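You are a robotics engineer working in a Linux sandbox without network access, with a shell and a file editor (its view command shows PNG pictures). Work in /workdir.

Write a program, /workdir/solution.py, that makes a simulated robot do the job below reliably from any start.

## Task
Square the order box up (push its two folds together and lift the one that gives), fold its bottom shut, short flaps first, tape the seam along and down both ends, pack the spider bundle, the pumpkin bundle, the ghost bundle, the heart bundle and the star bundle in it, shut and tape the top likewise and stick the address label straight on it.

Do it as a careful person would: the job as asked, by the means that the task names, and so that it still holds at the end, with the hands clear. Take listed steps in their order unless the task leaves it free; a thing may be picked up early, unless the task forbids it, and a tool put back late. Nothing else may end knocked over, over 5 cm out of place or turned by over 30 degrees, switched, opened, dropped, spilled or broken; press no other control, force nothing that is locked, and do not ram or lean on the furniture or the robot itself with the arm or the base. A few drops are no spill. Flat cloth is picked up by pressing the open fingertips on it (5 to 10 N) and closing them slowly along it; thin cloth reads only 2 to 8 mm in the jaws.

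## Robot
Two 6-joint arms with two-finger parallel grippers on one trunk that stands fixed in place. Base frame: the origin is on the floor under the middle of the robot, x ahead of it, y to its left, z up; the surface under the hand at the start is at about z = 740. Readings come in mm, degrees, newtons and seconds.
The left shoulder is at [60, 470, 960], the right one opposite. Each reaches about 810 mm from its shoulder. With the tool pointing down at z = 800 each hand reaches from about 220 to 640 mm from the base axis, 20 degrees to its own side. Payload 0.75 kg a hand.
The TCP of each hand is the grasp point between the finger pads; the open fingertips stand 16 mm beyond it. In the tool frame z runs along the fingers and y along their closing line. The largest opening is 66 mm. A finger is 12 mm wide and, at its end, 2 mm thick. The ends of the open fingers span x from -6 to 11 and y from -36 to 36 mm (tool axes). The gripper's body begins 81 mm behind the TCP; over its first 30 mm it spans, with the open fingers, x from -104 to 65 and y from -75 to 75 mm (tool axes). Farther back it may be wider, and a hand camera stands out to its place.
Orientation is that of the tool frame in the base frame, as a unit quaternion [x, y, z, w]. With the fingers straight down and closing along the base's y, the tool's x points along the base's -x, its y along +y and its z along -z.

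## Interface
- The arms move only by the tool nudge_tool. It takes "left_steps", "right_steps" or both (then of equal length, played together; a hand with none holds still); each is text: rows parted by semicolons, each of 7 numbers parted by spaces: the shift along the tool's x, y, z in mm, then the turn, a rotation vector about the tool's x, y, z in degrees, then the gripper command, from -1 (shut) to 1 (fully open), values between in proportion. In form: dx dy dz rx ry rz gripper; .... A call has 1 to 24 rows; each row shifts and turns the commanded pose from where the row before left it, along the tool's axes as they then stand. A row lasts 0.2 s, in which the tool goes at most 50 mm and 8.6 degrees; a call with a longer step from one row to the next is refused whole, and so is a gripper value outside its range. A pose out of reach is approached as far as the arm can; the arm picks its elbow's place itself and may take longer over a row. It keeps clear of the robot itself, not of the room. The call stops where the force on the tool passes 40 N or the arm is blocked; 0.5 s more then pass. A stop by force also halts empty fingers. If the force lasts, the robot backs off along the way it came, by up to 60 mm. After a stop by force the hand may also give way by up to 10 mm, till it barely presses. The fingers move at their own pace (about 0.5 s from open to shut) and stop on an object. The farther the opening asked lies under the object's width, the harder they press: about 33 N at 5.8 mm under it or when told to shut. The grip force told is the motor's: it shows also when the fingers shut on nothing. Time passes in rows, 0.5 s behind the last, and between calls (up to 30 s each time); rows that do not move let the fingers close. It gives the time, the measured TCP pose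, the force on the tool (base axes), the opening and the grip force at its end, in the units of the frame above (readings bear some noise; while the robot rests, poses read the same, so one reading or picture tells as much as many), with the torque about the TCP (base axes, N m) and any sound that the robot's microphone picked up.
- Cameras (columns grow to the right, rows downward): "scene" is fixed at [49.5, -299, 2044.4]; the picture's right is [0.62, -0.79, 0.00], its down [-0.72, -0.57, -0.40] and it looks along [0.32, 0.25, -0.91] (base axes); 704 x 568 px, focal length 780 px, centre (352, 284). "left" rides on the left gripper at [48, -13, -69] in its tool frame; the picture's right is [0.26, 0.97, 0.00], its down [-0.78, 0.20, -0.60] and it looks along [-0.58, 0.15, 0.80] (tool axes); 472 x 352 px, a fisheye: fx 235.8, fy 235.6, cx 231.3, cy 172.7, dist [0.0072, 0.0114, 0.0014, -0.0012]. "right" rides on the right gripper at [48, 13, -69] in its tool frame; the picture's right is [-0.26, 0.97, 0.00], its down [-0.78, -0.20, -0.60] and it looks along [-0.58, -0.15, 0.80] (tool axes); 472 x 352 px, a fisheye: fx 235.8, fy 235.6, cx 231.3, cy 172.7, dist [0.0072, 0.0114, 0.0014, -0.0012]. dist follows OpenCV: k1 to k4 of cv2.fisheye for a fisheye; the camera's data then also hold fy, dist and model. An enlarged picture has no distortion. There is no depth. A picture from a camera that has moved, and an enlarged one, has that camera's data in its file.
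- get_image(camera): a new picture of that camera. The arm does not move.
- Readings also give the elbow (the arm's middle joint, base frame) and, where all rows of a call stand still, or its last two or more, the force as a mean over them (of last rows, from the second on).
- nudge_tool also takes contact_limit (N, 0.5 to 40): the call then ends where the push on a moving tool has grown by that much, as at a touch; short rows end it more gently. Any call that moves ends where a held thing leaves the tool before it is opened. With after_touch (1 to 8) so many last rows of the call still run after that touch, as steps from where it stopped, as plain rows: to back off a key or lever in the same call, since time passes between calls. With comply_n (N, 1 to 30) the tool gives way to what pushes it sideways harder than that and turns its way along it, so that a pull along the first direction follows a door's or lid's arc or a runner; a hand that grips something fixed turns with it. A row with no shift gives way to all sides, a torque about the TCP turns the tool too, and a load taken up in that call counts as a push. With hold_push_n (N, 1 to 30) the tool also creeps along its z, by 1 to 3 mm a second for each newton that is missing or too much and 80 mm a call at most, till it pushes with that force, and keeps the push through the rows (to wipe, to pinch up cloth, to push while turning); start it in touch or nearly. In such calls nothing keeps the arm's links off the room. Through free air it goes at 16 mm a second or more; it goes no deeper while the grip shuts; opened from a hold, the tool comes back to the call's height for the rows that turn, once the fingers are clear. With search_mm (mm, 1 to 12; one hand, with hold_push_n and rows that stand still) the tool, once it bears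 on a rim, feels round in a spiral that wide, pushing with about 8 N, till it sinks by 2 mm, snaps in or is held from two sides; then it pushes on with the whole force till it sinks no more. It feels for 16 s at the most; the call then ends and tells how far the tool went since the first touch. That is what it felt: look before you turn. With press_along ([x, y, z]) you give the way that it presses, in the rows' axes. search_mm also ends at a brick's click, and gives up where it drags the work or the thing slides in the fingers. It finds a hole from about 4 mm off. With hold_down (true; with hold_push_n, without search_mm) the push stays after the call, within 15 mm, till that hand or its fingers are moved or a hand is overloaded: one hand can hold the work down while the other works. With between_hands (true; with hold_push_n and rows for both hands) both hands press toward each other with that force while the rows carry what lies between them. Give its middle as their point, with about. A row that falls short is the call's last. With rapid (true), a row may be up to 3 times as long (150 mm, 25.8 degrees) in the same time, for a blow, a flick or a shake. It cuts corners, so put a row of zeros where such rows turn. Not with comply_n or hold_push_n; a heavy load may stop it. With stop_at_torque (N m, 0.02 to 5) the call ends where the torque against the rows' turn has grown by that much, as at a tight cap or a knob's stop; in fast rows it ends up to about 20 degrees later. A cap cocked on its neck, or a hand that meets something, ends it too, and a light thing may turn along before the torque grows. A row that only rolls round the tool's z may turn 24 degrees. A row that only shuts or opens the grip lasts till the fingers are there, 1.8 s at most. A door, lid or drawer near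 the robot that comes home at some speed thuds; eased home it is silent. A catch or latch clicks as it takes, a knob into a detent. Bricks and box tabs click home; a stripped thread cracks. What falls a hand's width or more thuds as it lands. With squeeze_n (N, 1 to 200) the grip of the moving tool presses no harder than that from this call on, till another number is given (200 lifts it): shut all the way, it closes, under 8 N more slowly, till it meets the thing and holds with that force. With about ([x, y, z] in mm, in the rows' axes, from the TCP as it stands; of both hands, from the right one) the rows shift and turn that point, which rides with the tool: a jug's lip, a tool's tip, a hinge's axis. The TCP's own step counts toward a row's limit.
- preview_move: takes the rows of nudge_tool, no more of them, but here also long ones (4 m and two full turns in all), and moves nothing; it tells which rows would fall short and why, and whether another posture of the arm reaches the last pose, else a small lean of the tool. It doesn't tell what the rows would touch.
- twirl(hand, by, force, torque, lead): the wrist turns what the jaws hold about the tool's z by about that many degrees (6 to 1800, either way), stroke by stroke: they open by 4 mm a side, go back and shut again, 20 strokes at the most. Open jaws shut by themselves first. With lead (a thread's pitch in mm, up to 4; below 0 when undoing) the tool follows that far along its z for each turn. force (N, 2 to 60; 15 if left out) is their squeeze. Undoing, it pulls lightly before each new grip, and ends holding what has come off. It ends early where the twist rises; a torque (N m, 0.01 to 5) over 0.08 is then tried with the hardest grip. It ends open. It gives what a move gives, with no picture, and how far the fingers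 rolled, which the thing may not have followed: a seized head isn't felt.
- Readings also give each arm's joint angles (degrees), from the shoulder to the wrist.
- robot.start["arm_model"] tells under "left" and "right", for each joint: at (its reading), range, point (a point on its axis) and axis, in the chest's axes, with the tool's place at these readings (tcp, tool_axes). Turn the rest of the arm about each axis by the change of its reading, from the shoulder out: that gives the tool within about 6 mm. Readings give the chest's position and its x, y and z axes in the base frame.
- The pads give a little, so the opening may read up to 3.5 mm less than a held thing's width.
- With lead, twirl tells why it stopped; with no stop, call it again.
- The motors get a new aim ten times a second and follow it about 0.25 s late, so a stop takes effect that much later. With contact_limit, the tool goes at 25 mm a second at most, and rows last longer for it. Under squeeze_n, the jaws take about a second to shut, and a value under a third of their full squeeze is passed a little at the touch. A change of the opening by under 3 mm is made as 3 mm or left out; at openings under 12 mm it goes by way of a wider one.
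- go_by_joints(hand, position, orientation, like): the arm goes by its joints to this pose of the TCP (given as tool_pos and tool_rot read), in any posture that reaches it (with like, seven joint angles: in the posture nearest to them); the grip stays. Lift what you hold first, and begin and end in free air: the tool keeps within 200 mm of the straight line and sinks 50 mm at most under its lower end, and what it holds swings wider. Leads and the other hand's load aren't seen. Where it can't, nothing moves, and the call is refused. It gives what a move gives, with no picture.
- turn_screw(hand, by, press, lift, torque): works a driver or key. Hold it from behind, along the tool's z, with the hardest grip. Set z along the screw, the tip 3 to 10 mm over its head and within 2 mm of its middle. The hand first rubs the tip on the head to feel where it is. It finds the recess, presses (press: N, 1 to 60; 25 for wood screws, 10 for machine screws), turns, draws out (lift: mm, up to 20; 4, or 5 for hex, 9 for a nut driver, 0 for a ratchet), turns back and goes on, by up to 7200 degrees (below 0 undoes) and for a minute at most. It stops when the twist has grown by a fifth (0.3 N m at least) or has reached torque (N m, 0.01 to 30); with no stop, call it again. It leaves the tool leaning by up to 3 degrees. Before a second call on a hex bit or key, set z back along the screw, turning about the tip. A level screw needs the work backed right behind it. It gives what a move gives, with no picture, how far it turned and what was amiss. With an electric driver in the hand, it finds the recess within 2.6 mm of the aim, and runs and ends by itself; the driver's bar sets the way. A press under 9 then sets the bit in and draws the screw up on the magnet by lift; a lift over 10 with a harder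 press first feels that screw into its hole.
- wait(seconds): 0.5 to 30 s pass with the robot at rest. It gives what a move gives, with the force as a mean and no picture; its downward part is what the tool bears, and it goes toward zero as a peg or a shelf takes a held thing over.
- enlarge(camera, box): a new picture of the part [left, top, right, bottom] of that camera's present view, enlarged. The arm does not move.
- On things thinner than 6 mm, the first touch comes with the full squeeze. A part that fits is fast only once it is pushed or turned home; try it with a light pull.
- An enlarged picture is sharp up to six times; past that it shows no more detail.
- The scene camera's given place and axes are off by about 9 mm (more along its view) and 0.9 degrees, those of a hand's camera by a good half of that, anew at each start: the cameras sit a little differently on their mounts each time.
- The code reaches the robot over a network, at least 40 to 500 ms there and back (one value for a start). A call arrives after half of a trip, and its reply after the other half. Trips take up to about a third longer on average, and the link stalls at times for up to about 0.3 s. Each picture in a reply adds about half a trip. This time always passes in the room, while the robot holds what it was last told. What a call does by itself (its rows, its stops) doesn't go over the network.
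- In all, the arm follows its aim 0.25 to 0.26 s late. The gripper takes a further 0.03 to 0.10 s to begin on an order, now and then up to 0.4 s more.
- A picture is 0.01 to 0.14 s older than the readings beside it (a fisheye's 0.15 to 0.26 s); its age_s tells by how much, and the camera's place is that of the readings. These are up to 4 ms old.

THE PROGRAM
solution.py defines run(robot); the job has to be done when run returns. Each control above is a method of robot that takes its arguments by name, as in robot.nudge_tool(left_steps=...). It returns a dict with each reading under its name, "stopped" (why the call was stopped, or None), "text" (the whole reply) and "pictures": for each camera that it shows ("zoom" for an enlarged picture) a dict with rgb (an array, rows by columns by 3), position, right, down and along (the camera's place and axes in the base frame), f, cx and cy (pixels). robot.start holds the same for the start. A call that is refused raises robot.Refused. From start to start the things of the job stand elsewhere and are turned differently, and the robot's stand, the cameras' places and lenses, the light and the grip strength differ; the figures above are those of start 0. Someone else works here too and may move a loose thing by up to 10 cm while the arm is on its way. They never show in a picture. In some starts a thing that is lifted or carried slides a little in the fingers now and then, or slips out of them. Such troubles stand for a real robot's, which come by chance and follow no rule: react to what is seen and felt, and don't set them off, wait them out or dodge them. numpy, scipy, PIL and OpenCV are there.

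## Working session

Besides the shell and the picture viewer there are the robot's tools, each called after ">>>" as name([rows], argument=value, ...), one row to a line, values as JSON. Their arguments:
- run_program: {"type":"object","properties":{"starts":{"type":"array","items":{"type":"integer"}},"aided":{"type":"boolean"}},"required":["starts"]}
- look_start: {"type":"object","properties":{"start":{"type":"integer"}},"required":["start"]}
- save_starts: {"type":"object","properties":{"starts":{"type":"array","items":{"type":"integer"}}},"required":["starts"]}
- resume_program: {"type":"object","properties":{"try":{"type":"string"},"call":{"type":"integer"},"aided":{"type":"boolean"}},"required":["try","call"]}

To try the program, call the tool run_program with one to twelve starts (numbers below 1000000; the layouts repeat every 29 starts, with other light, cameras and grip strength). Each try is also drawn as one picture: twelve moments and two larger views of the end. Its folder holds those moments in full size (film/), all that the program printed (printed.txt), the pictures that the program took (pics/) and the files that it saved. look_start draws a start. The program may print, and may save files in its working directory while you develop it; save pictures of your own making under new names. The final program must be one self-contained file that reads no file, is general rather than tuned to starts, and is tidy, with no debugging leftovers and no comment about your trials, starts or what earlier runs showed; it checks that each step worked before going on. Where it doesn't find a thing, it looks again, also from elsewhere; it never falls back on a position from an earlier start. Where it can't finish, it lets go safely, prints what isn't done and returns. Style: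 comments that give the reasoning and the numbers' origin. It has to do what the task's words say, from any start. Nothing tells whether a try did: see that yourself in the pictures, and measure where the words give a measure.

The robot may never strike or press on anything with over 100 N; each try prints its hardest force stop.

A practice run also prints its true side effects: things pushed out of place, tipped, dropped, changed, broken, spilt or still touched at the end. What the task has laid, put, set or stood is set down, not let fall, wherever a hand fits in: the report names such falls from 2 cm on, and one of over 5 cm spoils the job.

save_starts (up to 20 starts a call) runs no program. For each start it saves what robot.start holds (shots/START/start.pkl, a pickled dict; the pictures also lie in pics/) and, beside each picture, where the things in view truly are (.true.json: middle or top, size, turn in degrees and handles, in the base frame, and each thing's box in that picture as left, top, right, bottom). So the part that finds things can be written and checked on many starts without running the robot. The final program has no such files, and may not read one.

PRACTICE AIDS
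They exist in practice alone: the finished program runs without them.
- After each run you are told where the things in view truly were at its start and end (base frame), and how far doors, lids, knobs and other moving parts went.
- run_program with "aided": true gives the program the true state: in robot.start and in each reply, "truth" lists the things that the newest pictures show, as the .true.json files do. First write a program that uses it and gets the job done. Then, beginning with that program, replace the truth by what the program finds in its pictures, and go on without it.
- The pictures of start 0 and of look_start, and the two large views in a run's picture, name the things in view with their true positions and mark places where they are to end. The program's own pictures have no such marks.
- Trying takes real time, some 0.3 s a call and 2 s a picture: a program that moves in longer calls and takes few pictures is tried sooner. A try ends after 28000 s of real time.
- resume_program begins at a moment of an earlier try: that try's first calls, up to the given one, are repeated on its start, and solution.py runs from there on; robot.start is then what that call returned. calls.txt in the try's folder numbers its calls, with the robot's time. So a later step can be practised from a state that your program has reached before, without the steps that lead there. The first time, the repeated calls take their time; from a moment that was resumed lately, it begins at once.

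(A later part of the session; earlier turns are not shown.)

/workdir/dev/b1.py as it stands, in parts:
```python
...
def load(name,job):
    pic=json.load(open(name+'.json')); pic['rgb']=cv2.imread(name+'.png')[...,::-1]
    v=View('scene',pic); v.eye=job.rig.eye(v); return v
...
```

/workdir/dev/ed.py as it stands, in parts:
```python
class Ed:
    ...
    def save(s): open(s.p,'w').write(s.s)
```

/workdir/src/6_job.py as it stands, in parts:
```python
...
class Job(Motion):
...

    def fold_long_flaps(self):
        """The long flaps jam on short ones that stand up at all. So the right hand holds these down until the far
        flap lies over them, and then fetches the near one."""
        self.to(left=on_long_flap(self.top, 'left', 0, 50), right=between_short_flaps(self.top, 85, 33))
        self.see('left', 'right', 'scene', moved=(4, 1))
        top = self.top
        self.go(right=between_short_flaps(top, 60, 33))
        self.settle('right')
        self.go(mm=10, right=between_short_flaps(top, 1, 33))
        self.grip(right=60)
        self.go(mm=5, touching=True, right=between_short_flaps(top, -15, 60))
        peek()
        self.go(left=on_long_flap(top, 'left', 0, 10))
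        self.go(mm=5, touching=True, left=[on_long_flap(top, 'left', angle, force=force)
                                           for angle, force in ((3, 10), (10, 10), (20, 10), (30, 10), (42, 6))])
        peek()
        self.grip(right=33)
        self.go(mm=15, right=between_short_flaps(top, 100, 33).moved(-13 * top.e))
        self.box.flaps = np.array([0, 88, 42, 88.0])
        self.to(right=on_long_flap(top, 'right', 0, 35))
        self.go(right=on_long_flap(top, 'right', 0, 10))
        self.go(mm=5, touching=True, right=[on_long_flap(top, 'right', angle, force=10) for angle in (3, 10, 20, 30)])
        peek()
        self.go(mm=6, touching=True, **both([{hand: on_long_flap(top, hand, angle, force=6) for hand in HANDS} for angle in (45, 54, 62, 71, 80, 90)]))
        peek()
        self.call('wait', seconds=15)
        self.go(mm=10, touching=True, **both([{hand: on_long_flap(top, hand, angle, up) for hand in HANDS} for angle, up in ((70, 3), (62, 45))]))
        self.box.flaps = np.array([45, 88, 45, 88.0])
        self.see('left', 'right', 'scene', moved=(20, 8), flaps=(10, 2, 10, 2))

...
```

```bash
cd /workdir; for s in 29 31 33 34 36 37 38 40 43 48 53 54; do echo "-- $s"; ./lg 073_$s 900 '^$' 330 | awk '/raise_walls/{f=1} /===== 3/{f=0} f' | grep -E 'raise_walls|peek|height' | sed 's/square_up\/raise_walls //; s/l \[[^|]*| //; s/peek front//; s/ w [0-9]*//; s/ tilt.*lw=/ lw=/' | cut -c1-110 | head -12 | tr '\n' ';' | cut -c1-900; echo; done
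```

```text
-- 29
80 r [422 -180 898] err [0.2 -4.2 0.1] F [-9 -18 8];81 r [422 -180 898] err [-1.8 -11.3 -1.5] F [-7 -16 20];82 r [436 -130 901] err [-0.5 -3.5 -1. ] F [2 -4 14];83  [461. -38. 742.] yaw -108.0 tilt 0 b=81 l=99 r=99;86 r [467 -21 859] err [-2.9 -3.6 1.7] F [-9 -11 15];87  [466. -6. 742.] yaw -105.0 tilt 0 b=45 r=135;87 height 109.3;88 r [425 -146 894] err [-5.8 0.4 -8.5] F [5 4 0];89 r [410 -201 971] err [-3.3 3.1 -1.7] F [5 3 1];

-- 31
107 r [391 -262 889] err [-0.3 -1.7 0.9] F [-7 -8 6];108 r [391 -261 889] err [-1.4 -8.4 -1.2] F [-4 -13 20];109 r [398 -211 892] err [-1.1 -2. 0.3] F [2 -2 15];110  [416. -120. 742.] yaw -100.0 tilt 0 b=83 l=97 r=97;112 r [416 -101 850] err [0.3 -5.2 3.3] F [-6 -8 15];113  [421. -98. 742.] yaw -99.0 tilt 0 b=45 r=135;113 height 111.0;114 r [394 -230 893] err [-2. -0.3 0. ] F [4 1 3];115 r [388 -290 962] err [0.4 -0.5 -1.2] F [0 1 -3];

-- 33
68 r [399 -261 889] err [-1.5 -0.9 0. ] F [-7 -9 6];69 r [399 -260 889] err [-3.3 -8.1 -1.8] F [-4 -12 18];70 r [409 -211 892] err [-2.7 -1.9 -0.2] F [1 -3 16];71  [443. -120. 742.] yaw -103.0 tilt 0 b=84 l=96 r=96;74 r [437 -102 850] err [-1.9 -4. 2.8] F [-5 -8 15];75  [450. -99. 742.] yaw -104.0 tilt 0 b=45 r=135;75 height 110.4;76 r [403 -229 893] err [-4.5 0.8 -0.2] F [2 2 4];77 r [391 -288 960] err [-2.6 -0.2 -3.2] F [4 2 0];

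-- 34
79 r [381 -234 889] err [-0. -3.2 1.3] F [-3 -8 6];80 r [381 -233 889] err [-0.4 -9.9 -0.7] F [-3 -12 20];81 r [386 -182 893] err [0.2 -3.7 1. ] F [3 -2 16];82  [399. -88. 742.] yaw -98.0 tilt 1 b=83 l=97 r=97;84 r [399 -70 851] err [1.6 -5.2 4.7] F [-5 -10 16];85  [401. -64. 742.] yaw -97.0 tilt 0 b=45 r=135;85 height 112.3;86 r [382 -199 893] err [-2.1 1. 1. ] F [1 2 5];87 r [378 -262 961] err [-0.2 -2.3 -1.3] F [4 1 0];

-- 36
70 r [363 -356 890] err [0.6 -0.5 2.7] F [0 -5 0];71 r [364 -354 889] err [0.5 -6.1 0.6] F [0 -10 12];72 r [369 -302 891] err [0.2 1.3 0.6] F [2 -1 14];73  [383. -214. 742.] yaw -99.0 tilt 1 b=81 l=99 r=99;75 r [384 -191 850] err [1.1 -0.9 4.2] F [-5 -7 14];76  [383. -185. 742.] yaw -99.0 tilt 0 b=45 r=135;76 height 111.9;77 r [365 -324 891] err [-2.1 0.5 -0.1] F [4 0 -1];78 r [359 -384 965] err [-0.5 0.4 3.5] F [1 0 -2];

-- 37
70 r [405 -357 891] err [-2.6 -0.4 -1.1] F [-1 -4 -2];71 r [405 -357 891] err [-2.5 -7.9 -2.9] F [2 -9 8];72 r [399 -307 882] err [-11.3 -2.7 -14.3] F [-4 -2 0];73  [411. -116. 747.] yaw -93.0 tilt 3 b=124 l=56 r=56;75 r [414 -186 852] err [-1.7 4.9 0.6] F [0 1 7];76  [415. -180. 743.] yaw -92.0 tilt 1 b=45 r=135;76 height 108.2;77 r [406 -325 895] err [-3. 0.2 -1.8] F [4 1 -1];78 r [405 -385 967] err [-0.8 0.7 0. ] F [0 1 -3];

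-- 38
82 r [440 -212 889] err [0.5 -1. -0.1] F [-6 -8 4];83 r [440 -212 888] err [-1.4 -8.1 -2.4] F [-2 -8 17];84 r [451 -164 892] err [-0.7 -3.5 -0.5] F [1 -3 15];85  [477. -73. 742.] yaw -105.0 tilt 0 b=84 l=96 r=96;88 r [480 -54 850] err [0.3 -4.6 2.5] F [-5 -7 14];89  [483. -52. 742.] yaw -105.0 tilt 0 b=45 r=135;89 height 110.1;90 r [444 -180 893] err [-2.6 0.6 -0.3] F [3 2 3];91 r [431 -240 959] err [-0.7 -0.8 -4.6] F [4 2 -1];

-- 40
67 r [364 -144 890] err [0.7 -0.9 1. ] F [-2 -6 3];68 r [363 -144 890] err [-0.5 -8.4 -1.3] F [-1 -10 16];69 r [362 -97 893] err [-0.8 -5.7 -0.1] F [1 -4 16];70  [365. -4. 742.] yaw -90.0 tilt 0 b=85 l=95 r=95;72 r [363 16 849] err [1.2 -7. 1.5] F [-5 -10 15];73  [366. 16. 742.] yaw -91.0 tilt 0 b=45 r=135;73 height 109.1;74 r [359 -115 886] err [-4. -3.4 -8. ] F [3 4 -1];75 r [361 -176 959] err [-3.4 -3.6 -4.8] F [4 4 -1];

-- 43
67 r [449 -249 890] err [-1.5 0.3 0.8] F [-4 -5 5];68 r [449 -249 889] err [-1.8 -7.3 -1.3] F [-1 -8 16];69 r [449 -199 892] err [-2.2 -1.4 -0.3] F [2 0 15];70  [457. -101. 742.] yaw -92.0 tilt 0 b=82 l=98 r=98;72 r [454 -90 851] err [0.4 -7. 3.1] F [-5 -8 15];73  [459. -79. 742.] yaw -92.0 tilt 0 b=45 r=135;73 height 110.8;74 r [447 -219 892] err [-4.2 -0.8 -0.9] F [4 1 5];75 r [448 -278 962] err [-1.7 0. -1.6] F [-1 0 -2];

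-- 48
65 r [352 -167 891] err [0.2 -1.1 1.3] F [-6 -10 7];66 r [351 -167 890] err [-1.7 -8.2 -1. ] F [-2 -11 19];67 r [361 -121 894] err [-0.4 -5.4 1. ] F [3 -3 18];68  [391. -20. 742.] yaw -102.0 tilt 0 b=84 l=96 r=96;70 r [383 -9 853] err [-0.8 -5.3 4.9] F [-5 -10 16];71  [397. 1. 742.] yaw -102.0 tilt 0 b=45 r=135;71 height 112.6;72 r [352 -135 895] err [-5.1 0.8 1.1] F [2 2 5];73 r [343 -194 962] err [-2.4 1. -1.6] F [3 2 0];

-- 53
109 r [382 -294 893] err [-0.4 -1. -0.9] F [-2 -7 -1];110 r [382 -291 893] err [-0.6 -6.3 -2.6] F [0 -11 15];111 r [381 -243 892] err [-2.1 -1.9 -5.2] F [1 -1 8];112  [383. -159. 742.] yaw -92.0 tilt 1 b=81 l=99 r=99;114 r [380 -130 850] err [-2.9 -3. -2.4] F [-4 -7 8];115  [380. -128. 742.] yaw -93.0 tilt 0 b=45 r=135;115 height 105.2;116 r [379 -262 897] err [-3.3 0.3 -1.4] F [4 2 -2];117 r [381 -320 969] err [-1.2 1.9 1.6] F [1 0 -3];

-- 54
94 r [361 -154 885] err [-0.7 -1.9 -3.5] F [-5 -10 1];95 r [357 -154 875] err [-6.3 -9.2 -14.9] F [-3 -10 6];96 r [361 -109 870] err [-11.9 -7.3 -22.2] F [-2 -3 0];97  [417. 97. 764.] yaw -105.0 tilt 11 b=157 l=23 r=23;99 r [390 3 829] err [-6.8 -6.9 -17.8] F [-3 -4 1];100  [417. 97. 764.] yaw -105.0 tilt 11 b=157 l=23 r=23;100 height 89.8;101 r [363 -124 886] err [-5.6 -2.1 -7.4] F [3 3 0];102 r [354 -180 960] err [-1.9 -0. -2.8] F [3 2 0];116 r [377 -49 885] err [0.5 0.5 -3.3] F [-4 -4 0];117 r [370 -53 865] err [-9.2 -11. -25.3] F [-1 -2 0];118 r [382 -13 861] err [-9.3 -13.3 -31. ] F [-3 -4 1];
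```

```bash
cd /workdir; for s in 31 48 29 33 43; do echo "-- $s"; ./lg 073_$s 900 '^$' 330 | awk '/===== 6/{f=1} /===== 7/{f=0} f' | sed 's/fold_long_flaps//; s/ w [0-9]*//g' | cut -c1-170 | grep -E "peek|fit|FAIL|\| r|STOP" ; done
```

```text
-- 31
174 fit l+r+s ok 229 0.73 s3 [342. -98. -35.8] shear 88 [1. 88. -0. 75.] | true front [297. -158. 861.] yaw -35.0 tilt 90 bt=2 b=93 lb=87 l=87 rb=87 r=87
182 peek front [297. -159. 861.] yaw -35.0 tilt 90 b=93 lb=91 l=87 rb=94 r=87
185 peek front [298. -160. 861.] yaw -35.0 tilt 90 bb=41 b=93 lb=92 l=87 rb=95 r=87
191 peek front [307. -158. 861.] yaw -34.0 tilt 90 bb=47 b=91 fb=29 lb=86 l=89 rb=88 r=89
192  l [270 -42 942] err [-6.9 -9.1 33.4] F [-8 2 24] | r [357 -114 940] err [-0.4 12.7 31.4] F [-3 4 28]
193 peek front [291. -162. 861.] yaw -42.0 tilt 90 bb=59 b=88 fb=63 lb=89 l=92 rb=89 r=92
195  l [273 -36 986] err [-0.1 0.1 -3. ] F [-1 -1 -3] | r [361 -123 985] err [0.5 0.6 -3.5] F [-1 0 -4]
198 fit l+r+s BAD 246 0.34 s10 [342. -98. -35.8] shear 88 [45. 88. 45. 88.] | true front [295. -160. 892.] yaw -48.0 tilt 103 bb=42 b=90 fb=38 lb=86 l=90 rb=86 r=90
198 FAILED long Trouble('the box does not look as it should') [('run', 2166), ('', 1730), ('see', 1336)]
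-- 48
133 fit l+r+s ok 273 0.74 s3 [333.6 -94.5 -37.6] shear 87 [-1. 83. -2. 76.] | true front [292. -149. 861.] yaw -38.0 tilt 90 bb=-2 bt=2 b=93 lb=85 l=87 rb=83 r=87
141 peek front [292. -149. 861.] yaw -37.0 tilt 90 bb=-2 bt=2 b=92 lb=96 l=88 rb=92 r=88
144 peek front [292. -150. 861.] yaw -37.0 tilt 90 bb=40 b=93 lb=97 l=87 rb=93 r=87
150 peek front [300. -149. 861.] yaw -37.0 tilt 90 bb=44 b=91 fb=28 lb=86 l=89 rb=88 r=89
151  l [269 -30 925] err [-1.3 -3.2 16.2] F [-3 7 16] | r [350 -119 925] err [1.7 4.8 16.6] F [-5 -1 21]
152 peek front [277. -145. 861.] yaw -53.0 tilt 90 bb=73 b=88 fb=77 lb=89 l=92 rb=89 r=92
154  l [267 -31 987] err [-0.4 -0.6 -2.1] F [0 -1 -3] | r [352 -121 986] err [0.6 -1.2 -2.8] F [0 2 -4]
157 fit l+r+s BAD 321 0.58 s11 [333.6 -94.5 -37.6] shear 87 [45. 88. 45. 88.] | true front [291. -146. 888.] yaw -45.0 tilt 100 bb=42 b=90 fb=38 lb=86 l=90 rb=86 r=90
157 FAILED long Trouble('the box does not look as it should') [('run', 2166), ('', 1730), ('see', 1336)]
-- 29
148 fit l+r+s ok 265 0.61 s5 [344.9 -94.3 -32.2] shear 88 [1. 84. -1. 77.] | true front [298. -160. 861.] yaw -33.0 tilt 90 b=91 lb=84 l=89 rb=84 r=89
155 peek front [297. -161. 863.] yaw -32.0 tilt 90 b=91 lb=98 l=89 rb=96 r=89
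158 peek front [301. -165. 861.] yaw -32.0 tilt 90 bb=38 b=91 lb=100 l=89 rb=99 r=89
164 peek front [318. -158. 861.] yaw -26.0 tilt 90 bb=46 b=91 fb=31 lb=86 l=89 rb=87 r=89
165  l [274 -31 908] err [-1.8 2.2 -0.2] F [-3 7 11] | r [360 -120 916] err [-1.8 2.3 7.1] F [-5 -4 15]
166 peek front [283. -144. 861.] yaw -48.0 tilt 90 bb=85 b=88 fb=90 lb=90 l=92 rb=90 r=92
168  l [271 -38 986] err [-1.5 -0.4 -2.8] F [-1 0 -3] | r [362 -117 986] err [-2.6 1.4 -2.7] F [-1 0 -2]
171 fit l+r+s ok 226 0.71 s7 [339.5 -89.4 -45. ] shear 90 [45. 88. 44. 88.] | true front [280. -146. 861.] yaw -46.0 tilt 90 bb=49 b=90 fb=53 lb=87 l=90 rb=87 r=90
-- 33
136 fit l+r+s ok 336 0.80 s1 [339.3 -101.3 -34.7] shear 87 [-2. 83. -2. 78.] | true front [301. -162. 861.] yaw -35.0 tilt 90 bt=2 b=93 lb=85 l=87 rb=83 r=87
141 peek front [302. -162. 861.] yaw -35.0 tilt 90 bt=2 b=92 lb=94 l=88 rb=93 r=88
144 peek front [301. -162. 861.] yaw -35.0 tilt 90 bb=40 b=92 lb=95 l=88 rb=94 r=88
150 peek front [305. -160. 861.] yaw -35.0 tilt 90 bb=46 b=91 fb=27 lb=86 l=89 rb=88 r=89
151  l [265 -43 914] err [-7.5 -5.3 5.3] F [-2 -1 4] | r [351 -124 912] err [-4. 5.7 3.1] F [-1 1 4]
152 peek front [284. -154. 861.] yaw -50.0 tilt 90 bb=86 b=88 fb=90 lb=90 l=92 rb=90 r=92
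154  l [269 -42 986] err [-0.5 -0.7 -2.5] F [0 -1 -2] | r [357 -124 988] err [-1.4 1.8 -1.2] F [-1 0 -3]
157 fit l+r+s ok 205 0.83 s9 [331.7 -103.4 -49.2] shear 90 [45. 88. 51. 88.] | true front [283. -154. 861.] yaw -49.0 tilt 90 bb=51 b=89 fb=53 lb=88 l=91 rb=88 r=91
-- 43
134 fit l+r+s ok 220 0.70 s2 [376.9 -100.6 -49.7] shear 88 [1. 82. -3. 77.] | true front [320. -144. 861.] yaw -49.0 tilt 90 bt=2 b=93 fb=-2 lb=85 l=87 rb=83 r=87
142 peek front [319. -145. 861.] yaw -49.0 tilt 90 b=92 lb=96 l=88 rb=92 r=88
145 peek front [319. -146. 861.] yaw -49.0 tilt 90 bb=40 b=93 lb=97 l=87 rb=93 r=87
151 peek front [318. -149. 861.] yaw -49.0 tilt 90 bb=37 b=93 fb=31 lb=88 l=87 rb=93 r=87
152  l [327 -20 908] err [-1.9 1.2 -0.1] F [-7 9 12] | r [381 -128 908] err [-4. 4.6 -0.6] F [-3 -4 10]
153 peek front [301. -124. 861.] yaw -69.0 tilt 90 bb=85 b=88 fb=90 lb=90 l=92 rb=90 r=92
155  l [326 -24 986] err [0.6 0.2 -3.3] F [-2 0 -3] | r [387 -124 988] err [-1.9 5.1 -0.7] F [0 0 -3]
158 fit l+r+s ok 171 0.78 s23 [369.5 -96.6 -67. ] shear 89 [45. 88. 49. 88.] | true front [300. -124. 861.] yaw -66.0 tilt 90 bb=50 b=90 fb=53 lb=87 l=90 rb=87 r=90
```

```bash
cd /workdir; ls runs/073_start31/pics | tail -12; ls runs/073_start31/ | head -50 | tr '\n' ' '; cat mont.py
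```

```text
215_scene.json
215_scene.png
221_scene.json
221_scene.png
223_scene.json
223_scene.png
227_left.json
227_left.png
228_right.json
228_right.png
229_zoom.json
229_zoom.png
calls.txt film film.png fit_005_s.jpg fit_016_l.jpg fit_029_r.jpg fit_036_l.jpg fit_036_r.jpg fit_036_s.jpg fit_042_l.jpg fit_042_r.jpg fit_042_s.jpg fit_047_l.jpg fit_047_r.jpg fit_047_s.jpg fit_074_l.jpg fit_074_r.jpg fit_074_s.jpg fit_085_l.jpg fit_085_r.jpg fit_085_s.jpg fit_106_s.jpg fit_117_r.jpg fit_117_s.jpg fit_122_r.jpg fit_122_s.jpg fit_133_r.jpg fit_133_s.jpg fit_140_l.jpg fit_140_r.jpg fit_140_s.jpg fit_151_l.jpg fit_151_r.jpg fit_151_s.jpg fit_156_l.jpg fit_156_r.jpg fit_167_l.jpg fit_167_r.jpg fit_167_s.jpg fit_174_l.jpg fit_174_r.jpg fit_174_s.jpg fit_198_l.jpg fit_198_r.jpg fit_198_s.jpg log.txt pics printed.txt solution.py state_118_198.7.pkl import sys
from PIL import Image, ImageDraw
def mont(files,out,cols=3,scale=1.0,labels=None):
    ims=[Image.open(f).convert('RGB') for f in files]
    w=max(i.width for i in ims);h=max(i.height for i in ims)
    w=int(w*scale);h=int(h*scale)
    rows=(len(ims)+cols-1)//cols
    M=Image.new('RGB',(w*cols,h*rows))
    d=ImageDraw.Draw(M)
    for k,i in enumerate(ims):
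        i=i.resize((int(i.width*scale),int(i.height*scale)),Image.LANCZOS)
        M.paste(i,((k%cols)*w,(k//cols)*h))
        t=labels[k] if labels else '/'.join(files[k].split('/')[-3:])
        d.rectangle([(k%cols)*w,(k//cols)*h,(k%cols)*w+6*len(t)+4,(k//cols)*h+12],fill=(0,0,0))
        d.text(((k%cols)*w+2,(k//cols)*h),t,fill=(255,255,0))
    M.save(out)
if __name__=='__main__':
    mont(sys.argv[4:],sys.argv[1],int(sys.argv[2]),float(sys.argv[3]))
```

```bash
cd /workdir; python3 - <<'E'
from PIL import Image
import glob
ims=[]
for st,ks in ((31,(-2,-1)),(48,(-2,-1))):
    fs=sorted(glob.glob(f'runs/073_start{st}/pics/*_scene.png'))
    for k in ks: ims.append(Image.open(fs[k]).crop((170,170,450,420)).resize((560,500),Image.LANCZOS))
M=Image.new('RGB',(1120,1000))
for i,m in enumerate(ims): M.paste(m,((i%2)*560,(i//2)*500))
M.save('v/a.png')
E
```

```text
(no output)
```

View /workdir/v/a.png

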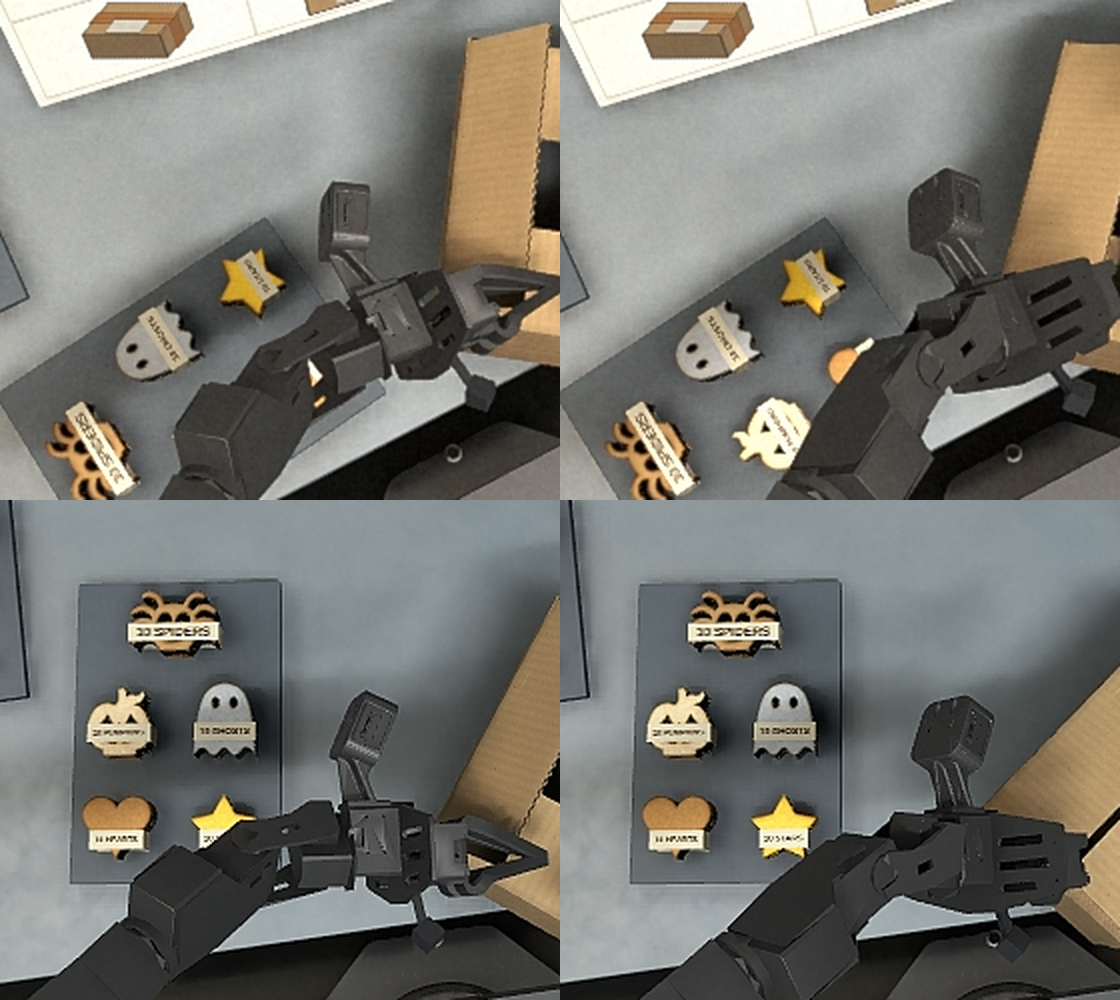

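```bash
cd /workdir; python3 - <<'E'
from PIL import Image
import glob
ims=[]
for st,ks in ((31,(-2,-1)),(48,(-1,)),(33,())):
    fs=sorted(glob.glob(f'runs/073_start{st}/pics/*_scene.png'))
    for k in ks: ims.append(Image.open(fs[k]).crop((350,130,630,400)).resize((420,405),Image.LANCZOS))
for f in ('227_left','228_right','229_zoom'):
    ims.append(Image.open(f'runs/073_start31/pics/{f}.png').resize((420,330)))
M=Image.new('RGB',(1260,735))
for i,m in enumerate(ims): M.paste(m,((i%3)*420,(i//3)*405))
M.save('v/a.png')
E
```

```text
(no output)
```

View /workdir/v/a.png

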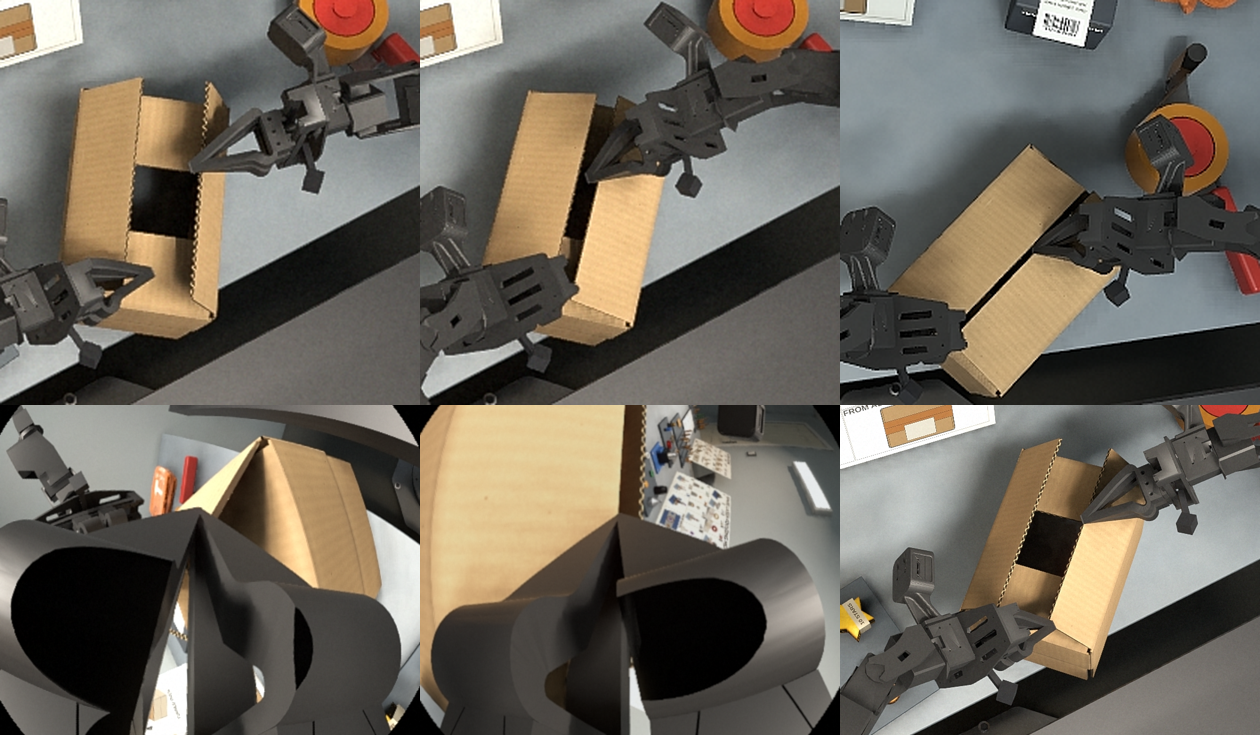

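```bash
cd /workdir; ./lg 073_38 900 '^$' 330 | sed 's/ w [0-9]*//g' | cut -c1-200 | grep -vE "/to/travel|settle|feel_down" | tail -62
```

```text
49 fit l+r+s ok 242 0.95 s1 [502.7 -95.3 -135.6] shear 2 [-1. -1. -1. 0.] | true front [505. -97. 742.] yaw -136.0 tilt 0 b=178 r=2
50 open_folds/make_room l [497 31 766] err [0.1 -0.9 2. ] F [1 -1 1] | r [346 -246 764] err [-2.4 -0.3 -0. ] F [2 1 1]
51 open_folds/make_room l [393 32 752] err [3.6 3.7 2.7] F [7 -5 7] | r [417 -281 751] err [-2.6 3.8 1.8] F [-7 0 14]
52 open_folds/make_room l [388 29 833] err [-0.8 1.4 -6. ] F [0 2 -3] | r [420 -286 836] err [0.4 -0.4 -2.9] F [0 -1 -3]
55 fit l+r+s ok 251 0.97 s1 [471.6 -69.4 -104.2] shear 2 [0. -1. -0. 0.] | true b=178 l=2 r=2
55 room [471.6 -69.4 -104.2] 8.6 None
56 to/travel l [503 53 845] err [0.2 0.9 5.2] F [-7 4 0]
57 to/travel r [403 -336 842] err [-1.2 -0.2 2. ] F [1 1 2]
60 fit l+r+s ok 277 0.96 s3 [472. -68.6 -104.3] shear 2 [-1. -1. 1. 2.] | true front [474. -70. 742.] yaw -104.0 tilt 0 b=178 l=2 r=2
61 <lambda>/open_folds l [503 52 752] err [0.4 -0.5 0.3] F [-6 4 2] | r [403 -336 751] err [-1.4 -0.9 -1.3] F [-1 -1 2]
68 <lambda>/open_folds r [409 -332 752] err [4.1 0.5 0.4] F [0 0 -4]
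69 <lambda>/open_folds r [409 -327 748] err [2.7 0.6 1.5] F [-3 0 2]
72 <lambda>/open_folds l [504 43 741] err [4.5 5.3 0.2] F [-5 9 6]
73 <lambda>/open_folds r [408 -322 746] err [-0.4 -4.2 -0.5] F [-5 -6 3]
74 <lambda>/open_folds l [502 41 741] err [3.2 3. 0.2] F [-2 16 8] | r [406 -321 746] err [-2. -0.2 -0.5] F [-1 -11 -2]
75 <lambda>/open_folds l [503 41 741] err [3.5 2.6 0.4] F [-2 25 8] | r [404 -319 746] err [-3.3 1.1 -0.4] F [-2 -19 -2]
76 <lambda>/open_folds l [503 40 741] err [3.6 2.4 0.6] F [3 28 10] | r [404 -319 747] err [-4.2 1.8 0.7] F [-7 -28 -1]
77 <lambda>/open_folds l [504 40 742] err [4.5 1.8 0.7] F [2 26 8] | r [407 -316 774] err [-1.2 4.2 2.3] F [-3 -20 -2]
78 peek front [474. -69. 742.] yaw -105.0 tilt 0 b=167 l=13 r=13
79 <lambda>/open_folds l [504 39 741] err [5.3 1.4 0.5] F [-4 30 5] | r [418 -301 820] err [8.5 13.5 14.1] F [-6 -17 5]
80 peek front [477. -71. 742.] yaw -104.0 tilt 0 b=148 l=32 r=32
80 span [374.5 373.1 372.7 370.5] 12.4
81 fit s ok 171 0.99 s1 [474.7 -69. -104.1] shear 33 [-1. -1. 1. 1.] | true front [477. -71. 742.] yaw -104.0 tilt 0 b=148 l=32 r=32
82 square_up/raise_walls l [507 39 741] err [2.4 0. -0.2] F [0 8 1] | r [440 -212 889] err [0.5 -1. -0.1] F [-6 -8 4]
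83 square_up/raise_walls l [507 39 741] err [2.5 -0.1 -0.3] F [0 7 2] | r [440 -212 888] err [-1.4 -8.1 -2.4] F [-2 -8 17]
84 square_up/raise_walls l [532 156 864] err [-1.3 -0.1 -7.3] F [8 -4 -1] | r [451 -164 892] err [-0.7 -3.5 -0.5] F [1 -3 15]
85 peek front [477. -73. 742.] yaw -105.0 tilt 0 b=84 l=96 r=96
87 to/travel l [270 660 1002] err [-0.4 -0.3 2. ] F [1 -1 3]
88 square_up/raise_walls r [480 -54 850] err [0.3 -4.6 2.5] F [-5 -7 14]
89 peek front [483. -52. 742.] yaw -105.0 tilt 0 b=45 r=135
89 height 110.1
90 square_up/raise_walls r [444 -180 893] err [-2.6 0.6 -0.3] F [3 2 3]
91 square_up/raise_walls r [431 -240 959] err [-0.7 -0.8 -4.6] F [4 2 -1]
93 fit s+r ok 191 0.98 s2 [472.1 -63.3 -103.8] shear 82 [-0. 0. 1. 0.] | true front [475. -65. 742.] yaw -104.0 tilt 0 b=97 r=83
94 ===== 3 stand
95 to/travel r [315 -46 924] err [-0.1 -0.3 -0.5] F [0 0 0]
97 fit r+s ok 274 0.91 s1 [472.2 -63.4 -103.8] shear 82 [-0. 0. 1. 0.] | true front [475. -65. 742.] yaw -104.0 tilt 0 b=97 l=83 r=83
98 stand_up r [334 -51 901] err [-0.4 -0.5 0. ] F [-1 2 1]
99 stand_up r [378 -61 894] err [-0.1 -0.5 -0.5] F [0 1 1]
100 stand_up/grip r [379 -61 895] err [0.7 0. 0.7] F [-2 -2 7]
100 width 3.4
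102 stand_up r [403 -53 993] err [1. -0.4 1.1] F [-4 -6 -3]
103 stand_up r [405 -52 961] err [2.8 1. 9. ] F [5 4 14]
104 peek front [308. -157. 862.] yaw -34.0 tilt 86 bb=4 b=99 l=81 r=81
105 stand_up/grip r [402 -52 957] err [-0.1 0.6 5.1] F [-2 -2 1]
106 stand_up r [398 -59 1008] err [0.5 0.7 -3.2] F [0 0 -3]
108 fit s+r ok 201 0.61 s2 [364.5 -89.6 -33.5] shear 81 [-0. -0. 2. 0.] | true front [306. -157. 861.] yaw -34.0 tilt 85 b=99 l=81 r=81
109 ===== 4 lock
111 to/travel l [251 -18 1039] err [-0.8 -3.7 22.8] F [-2 -4 20]
112 to/travel r [437 -138 1015] err [-0.7 -0.1 -1.1] F [5 6 0]
115 fit l+r+s ok 298 0.73 s18 [360. -96.5 -32.7] shear 79 [-1. -0. 8. 3.] | true front [306. -157. 861.] yaw -34.0 tilt 85 b=99 l=81 r=81
116 lock_square l [254 -26 970] err [-2. 3.9 -20.2] F [-3 8 -3] | r [444 -150 991] err [0.4 0. 0.5] F [4 4 0]
117 lock_square l [263 -33 950] err [-0.5 1.5 -3.5] F [-4 8 -2] | r [451 -154 958] err [0.2 0.5 4.4] F [0 1 2]
118 lock_square/grip l [264 -34 951] err [1.1 0.4 -2.6] F [-3 8 0] | r [451 -154 955] err [-0. 1. 1.5] F [-2 -1 5]
119 peek front [318. -166. 862.] yaw -33.0 tilt 85 b=89 lb=-4 l=91 rb=2 r=91
120 lock_square l [243 -18 940] err [5.6 -0.4 -0.6] F [4 -6 0] | r [425 -138 945] err [-0.9 0.9 4.7] F [-1 2 5]
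121 peek front [319. -165. 861.] yaw -34.0 tilt 85 b=87 lb=-41 l=93 rb=39 r=93
122 lock_square/grip l [240 -19 939] err [2.3 -1. -1.3] F [0 -5 0] | r [424 -140 939] err [-1.8 -1.1 -1.5] F [-1 -2 0]
123 lock_square l [226 -10 1007] err [1.2 -0.1 -0.6] F [-2 6 -2] | r [414 -130 1005] err [0.3 0.5 -2.4] F [0 0 -2]
126 fit l+r+s BAD 308 0.58 s8 [360. -96.5 -32.7] shear 89 [0. 17. 0. -17.] | true front [303. -158. 861.] yaw -34.0 tilt 85 b=90 lb=-17 l=90 rb=16 r=90
126 FAILED lock Trouble('the box does not look as it should') [('run', 2166), ('lock_square', 1680), ('see', 1336)]
126 wall 20:13:06 cpu 15
```

View /workdir/runs/073_start38/film.png

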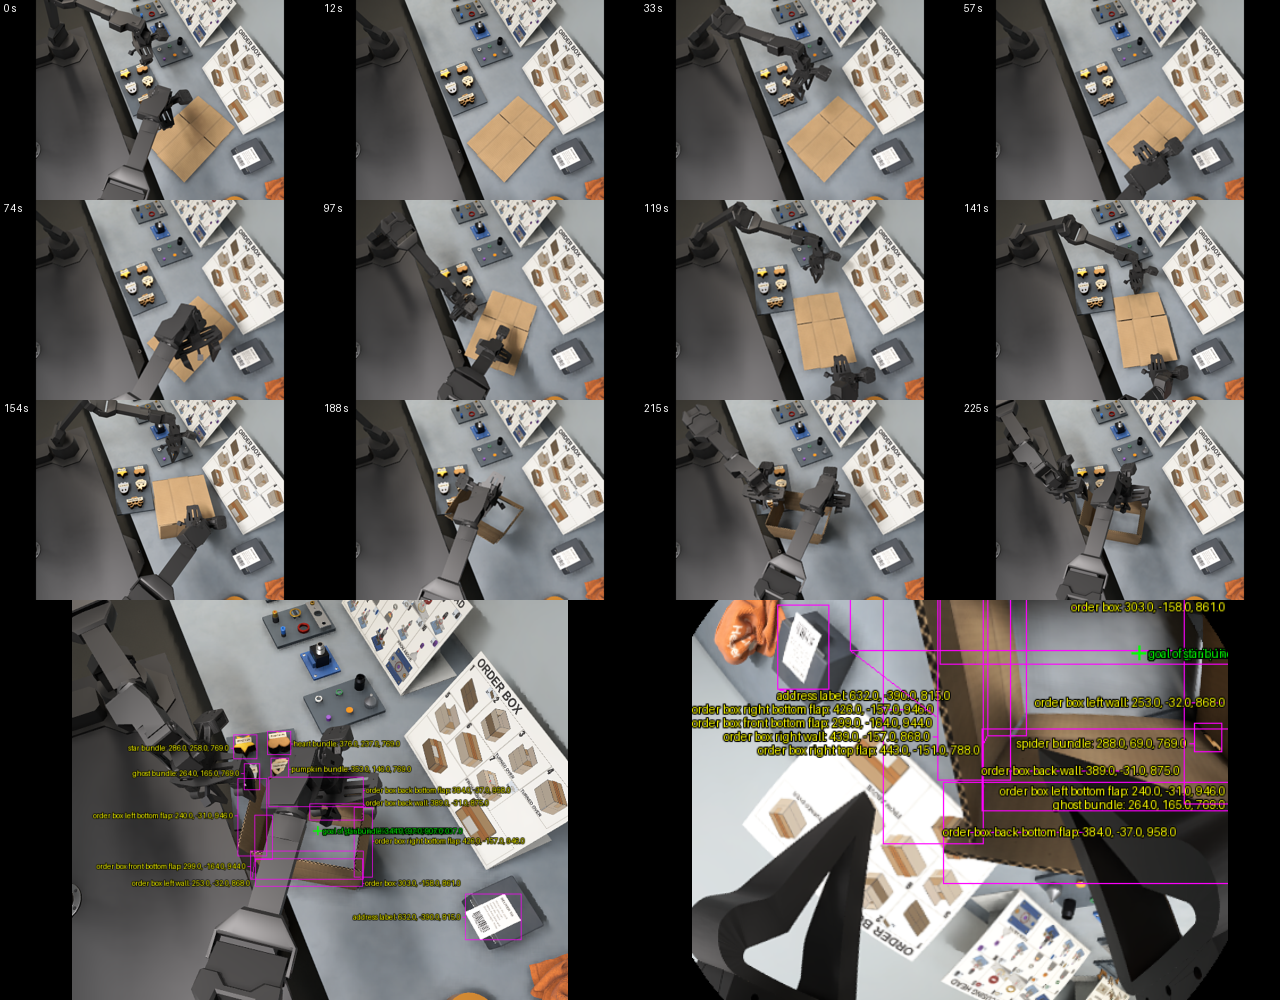

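```bash
cd /workdir; ./lg 073_38 900 '^$' 330 | sed 's/ w [0-9]*//g' | cut -c1-220 | awk '/edge/{f=1} f' | head -24; python3 - <<'E'
import json,glob
for f in glob.glob('/workdir/shots/9/pics/*scene.true.json'):
    for t in json.load(open(f)):
        print({k:t[k] for k in t if k in('name','centre','yaw','size')})
E
cat runs/073_start38/printed.txt | tail -5; ls runs/073_start38/pics | head -60 | tr '\n' ' '
```

```text
31 edge 244.5 board [592. 285. -90.] gun [363. -572. -3.] label [630. -388. 0.] scores [85.3 52.7 73.2 88.3]
32 ===== 1 choose
32 place choose_stand [350. -110. -35.] room 18 ease 19
32 ===== 2 square
32 room [548.6 -164.5 -159.1] -82.6 (([434.1, -47.7, -114. ]), 9.4)
32 leans {'left': ([50., -95., 35.]), 'right': ([215., 0., 0.])} [(0.8), (7.0)]
34 to/travel l [468 -92 832] err [-0.4 1.4 -7.4] F [-6 7 0]
35 to/travel r [346 -244 838] err [-1.6 -3.2 -1. ] F [1 1 2]
38 fit l+r+s ok 256 0.96 s1 [548.9 -164.8 -159.2] shear 2 [-0. 1. -1. 0.] | true b=178 l=2 r=2
39 open_folds/make_room l [468 -93 764] err [-0.5 0.6 -0.2] F [-5 8 2] | r [346 -242 765] err [-1.6 -0.8 0.6] F [0 0 1]
40 open_folds/make_room l [334 -48 746] err [6.9 6.5 -2.9] F [8 -1 5] | r [346 -247 748] err [-0.7 -2.4 -1. ] F [-5 -4 9]
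41 open_folds/make_room l [329 -54 834] err [2.2 0.5 -5.1] F [0 0 -2] | r [349 -244 838] err [2.3 0.2 -0.5] F [-1 0 -3]
44 fit l+r+s ok 287 0.92 s25 [502.4 -95.7 -135.6] shear 2 [-1. -1. -1. -0.] | true b=178 r=2
44 room [502.4 -95.7 -135.6] -73.9 (([464.4, -74.8, -102. ]), 10)
44 leans {'left': ([-85., -95., 10.]), 'right': ([215., 0., 0.])} [(6.1), (7.0)]
45 to/travel l [496 31 842] err [-0.4 -1. 3.2] F [-8 8 -1]
46 to/travel r [351 -246 841] err [1.8 0.6 2.3] F [-1 -1 -1]
49 fit l+r+s ok 242 0.95 s1 [502.7 -95.3 -135.6] shear 2 [-1. -1. -1. 0.] | true front [505. -97. 742.] yaw -136.0 tilt 0 b=178 r=2
50 open_folds/make_room l [497 31 766] err [0.1 -0.9 2. ] F [1 -1 1] | r [346 -246 764] err [-2.4 -0.3 -0. ] F [2 1 1]
51 open_folds/make_room l [393 32 752] err [3.6 3.7 2.7] F [7 -5 7] | r [417 -281 751] err [-2.6 3.8 1.8] F [-7 0 14]
52 open_folds/make_room l [388 29 833] err [-0.8 1.4 -6. ] F [0 2 -3] | r [420 -286 836] err [0.4 -0.4 -2.9] F [0 -1 -3]
55 fit l+r+s ok 251 0.97 s1 [471.6 -69.4 -104.2] shear 2 [0. -1. -0. 0.] | true b=178 l=2 r=2
55 room [471.6 -69.4 -104.2] 8.6 None
56 to/travel l [503 53 845] err [0.2 0.9 5.2] F [-7 4 0]
{}
{}
126 FAILED lock Trouble('the box does not look as it should') [('run', 2166), ('lock_square', 1680), ('see', 1336)]
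4@109
000_left.json 000_left.png 000_right.json 000_right.png 000_scene.json 000_scene.png 006_scene.json 006_scene.png 007_zoom.json 007_zoom.png 011_left.json 011_left.png 015_left.json 015_left.png 018_left.json 018_left.png 020_left.json 020_left.png 023_left.json 023_left.png 029_right.json 029_right.png 035_right.json 035_right.png 038_right.json 038_right.png 040_right.json 040_right.png 042_right.json 042_right.png 050_left.json 050_left.png 051_right.json 051_right.png 052_zoom.json 052_zoom.png 057_left.json 057_left.png 058_right.json 058_right.png 059_zoom.json 059_zoom.png 063_left.json 063_left.png 064_right.json 064_right.png 065_zoom.json 065_zoom.png 070_left.json 070_left.png 071_right.json 071_right.png 072_zoom.json 072_zoom.png 076_left.json 076_left.png 077_right.json 077_right.png 078_zoom.json 078_zoom.png 
```

```bash
cd /workdir; cat dev/lay.py; cat dev/off.py; cat dev/b7.py; for s in 29 31 33 34 36 37 38 40 43 48 53 54; do echo -n "$s $((s%29)) "; grep -h edge runs/073_start$s/log.txt | cut -c1-200; done
```

```text
exec(open('/workdir/dev/off.py').read())
def say(*a): print(*a)
def layout(st):
    job,T=shot(st)
    job.table_edge=find_table_edge([job.overview])
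    sp=T['spider bundle'] if 'spider bundle' in T else None
    off={'spider':(0,95),'pumpkin':(-47,3),'ghost':(47,3),'heart':(-47,-92),'star':(47,-92)}
    n=next(n for n in off if n+' bundle' in T); t=T[n+' bundle']; yaw=t['yaw']
    c=np.array(t['centre'])-off[n][0]*heading(yaw)-off[n][1]*heading(yaw+90); job.board=np.array([*c[:2],yaw])
    job.bundles={n:np.array([*(c+o[0]*heading(yaw)+o[1]*heading(yaw+90))[:2],yaw]) for n,o in off.items()}
    if 'red tape gun' in T: g=T['red tape gun']; h=np.array(g['handles'][0],float); job.gun=np.array([*h[:2],yaw_of(np.array(g['centre'])-h)-10.3])
    else: job.gun=np.array([job.table_edge+100,job.board[1]-660,0])
    l=next((t for n,t in T.items() if n=='address label'),None)
    job.label=np.array([*l['centre'][:2],wrap(l['yaw']+(90 if l['size'][0]<l['size'][1] else 0),180)]) if l else find_label([job.overview])[0]
    job.T=T
    job.place=find_flat_box([job.overview])[0]
    return job
"""offline helpers: load the src modules into this namespace"""
import glob, pickle, sys, time
for f in sorted(glob.glob('/workdir/src/*.py')): exec(compile(open(f).read(), f, 'exec'))
np.set_printoptions(precision=1, suppress=True, linewidth=200)
import json
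_G=globals()
class _U(pickle.Unpickler):
    def persistent_load(s,n): return _G[n]
def state(f):
    job=Job.__new__(Job); vars(job).update(_U(open(glob.glob(f)[0],'rb')).load()[0]); return job
def show(plan,gamma=0.7): return (255*np.clip(np.nan_to_num(plan.rgb)/255,0,1)**gamma).astype(np.uint8)
def write(ims,cols,name='v/a.png'):
    h=max(i.shape[0] for i in ims); w=max(i.shape[1] for i in ims); ims=[np.pad(i,((0,h-i.shape[0]),(0,w-i.shape[1]),(0,0))) for i in ims]
    while len(ims)%cols: ims.append(ims[0]*0)
    cv2.imwrite('/workdir/'+name,np.vstack([np.hstack(ims[i:i+cols]) for i in range(0,len(ims),cols)])[...,::-1])
def shot(st):
    S=pickle.load(open(f'/workdir/shots/{st}/start.pkl','rb')); T={}
    for c in ('scene','left','right'): T.update({t['name']:t for t in json.load(open(f'/workdir/shots/{st}/pics/000_{c}.true.json'))['things']})
    class R:
        start=S
        def get_image(s,camera): return dict(S,text='',pictures={camera:S['pictures'][camera]})
    return Job(R()),T
import sys
exec(open('/workdir/dev/lay.py').read())
def say(*a): print(*a[1:],end=' | ')
for st in map(int,sys.argv[1:]):
    job=layout(st); t=time.time(); print('%2d'%st,end=' ')
    job.stand=job.choose_stand(TABLE+163.5); t1=time.time(); w=job.way_to_room(); t2=time.time()
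    job.box=Box.upright(); job.box.far_flaps=0; job.place=job.stand; job.place=job.choose_taping(); t3=time.time(); job.choose_packing(); t4=time.time(); job.choose_landing()
    print(np.diff([t,t1,t2,t3,t4,time.time()]))
29 0 29 edge 244.5 board [466. 225. -96.] gun [ 321. -407.    0.] label [ 654. -268.    0.] scores [79.1 68.5 79.2 90.3]
31 2 29 edge 244.5 board [ 367.  234. -177.] gun [ 351. -497.    6.] label [ 648. -310.    3.] scores [83.2 38.5 75.7 83.1]
33 4 29 edge 235.5 board [433. 192. -90.] gun [ 324. -503.    0.] label [ 640. -312.   30.] scores [86.2 63.  77.1 87.1]
34 5 30 edge 211.5 board [397. 204. -90.] gun [ 327. -521.    6.] label [ 566. -318.   33.] scores [70.8 62.  64.3 84.1]
36 7 30 edge 241.5 board [505.  60. -99.] gun [ 387. -584.    0.] label [ 622. -390.    0.] scores [91.3 64.1 70.2 84.4]
37 8 32 edge 241.5 board [433.  90. -90.] gun [ 354. -632.   12.] label [ 634. -378.    3.] scores [79.3 54.4 67.9 79.9]
38 9 31 edge 244.5 board [592. 285. -90.] gun [ 363. -572.   -3.] label [ 630. -388.    0.] scores [85.3 52.7 73.2 88.3]
40 11 29 edge 214.5 board [394. 297. -90.] gun [ 342. -347.    0.] label [ 572. -178.   -6.] scores [86.4 66.3 76.3 89.5]
43 14 29 edge 295.5 board [499. 174. -90.] gun [ 420. -458.   -6.] label [ 662. -290.    0.] scores [84.1 64.2 84.5 85.6]
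48 19 29 edge 232.5 board [439. 234. -96.] gun [ 327. -398.    9.] label [ 646. -236.  -21.] scores [84.2 67.6 74.9 90. ]
53 24 32 edge 214.5 board [412. 156. -87.] gun [ 309. -560.    0.] label [ 594. -334.   12.] scores [88.  63.9 62.  86.7]
54 25 29 edge 214.5 board [385. 300. -90.] gun [ 324. -398.    0.] label [ 570. -196.   -9.] scores [92.5 58.6 73.9 84.4]
```

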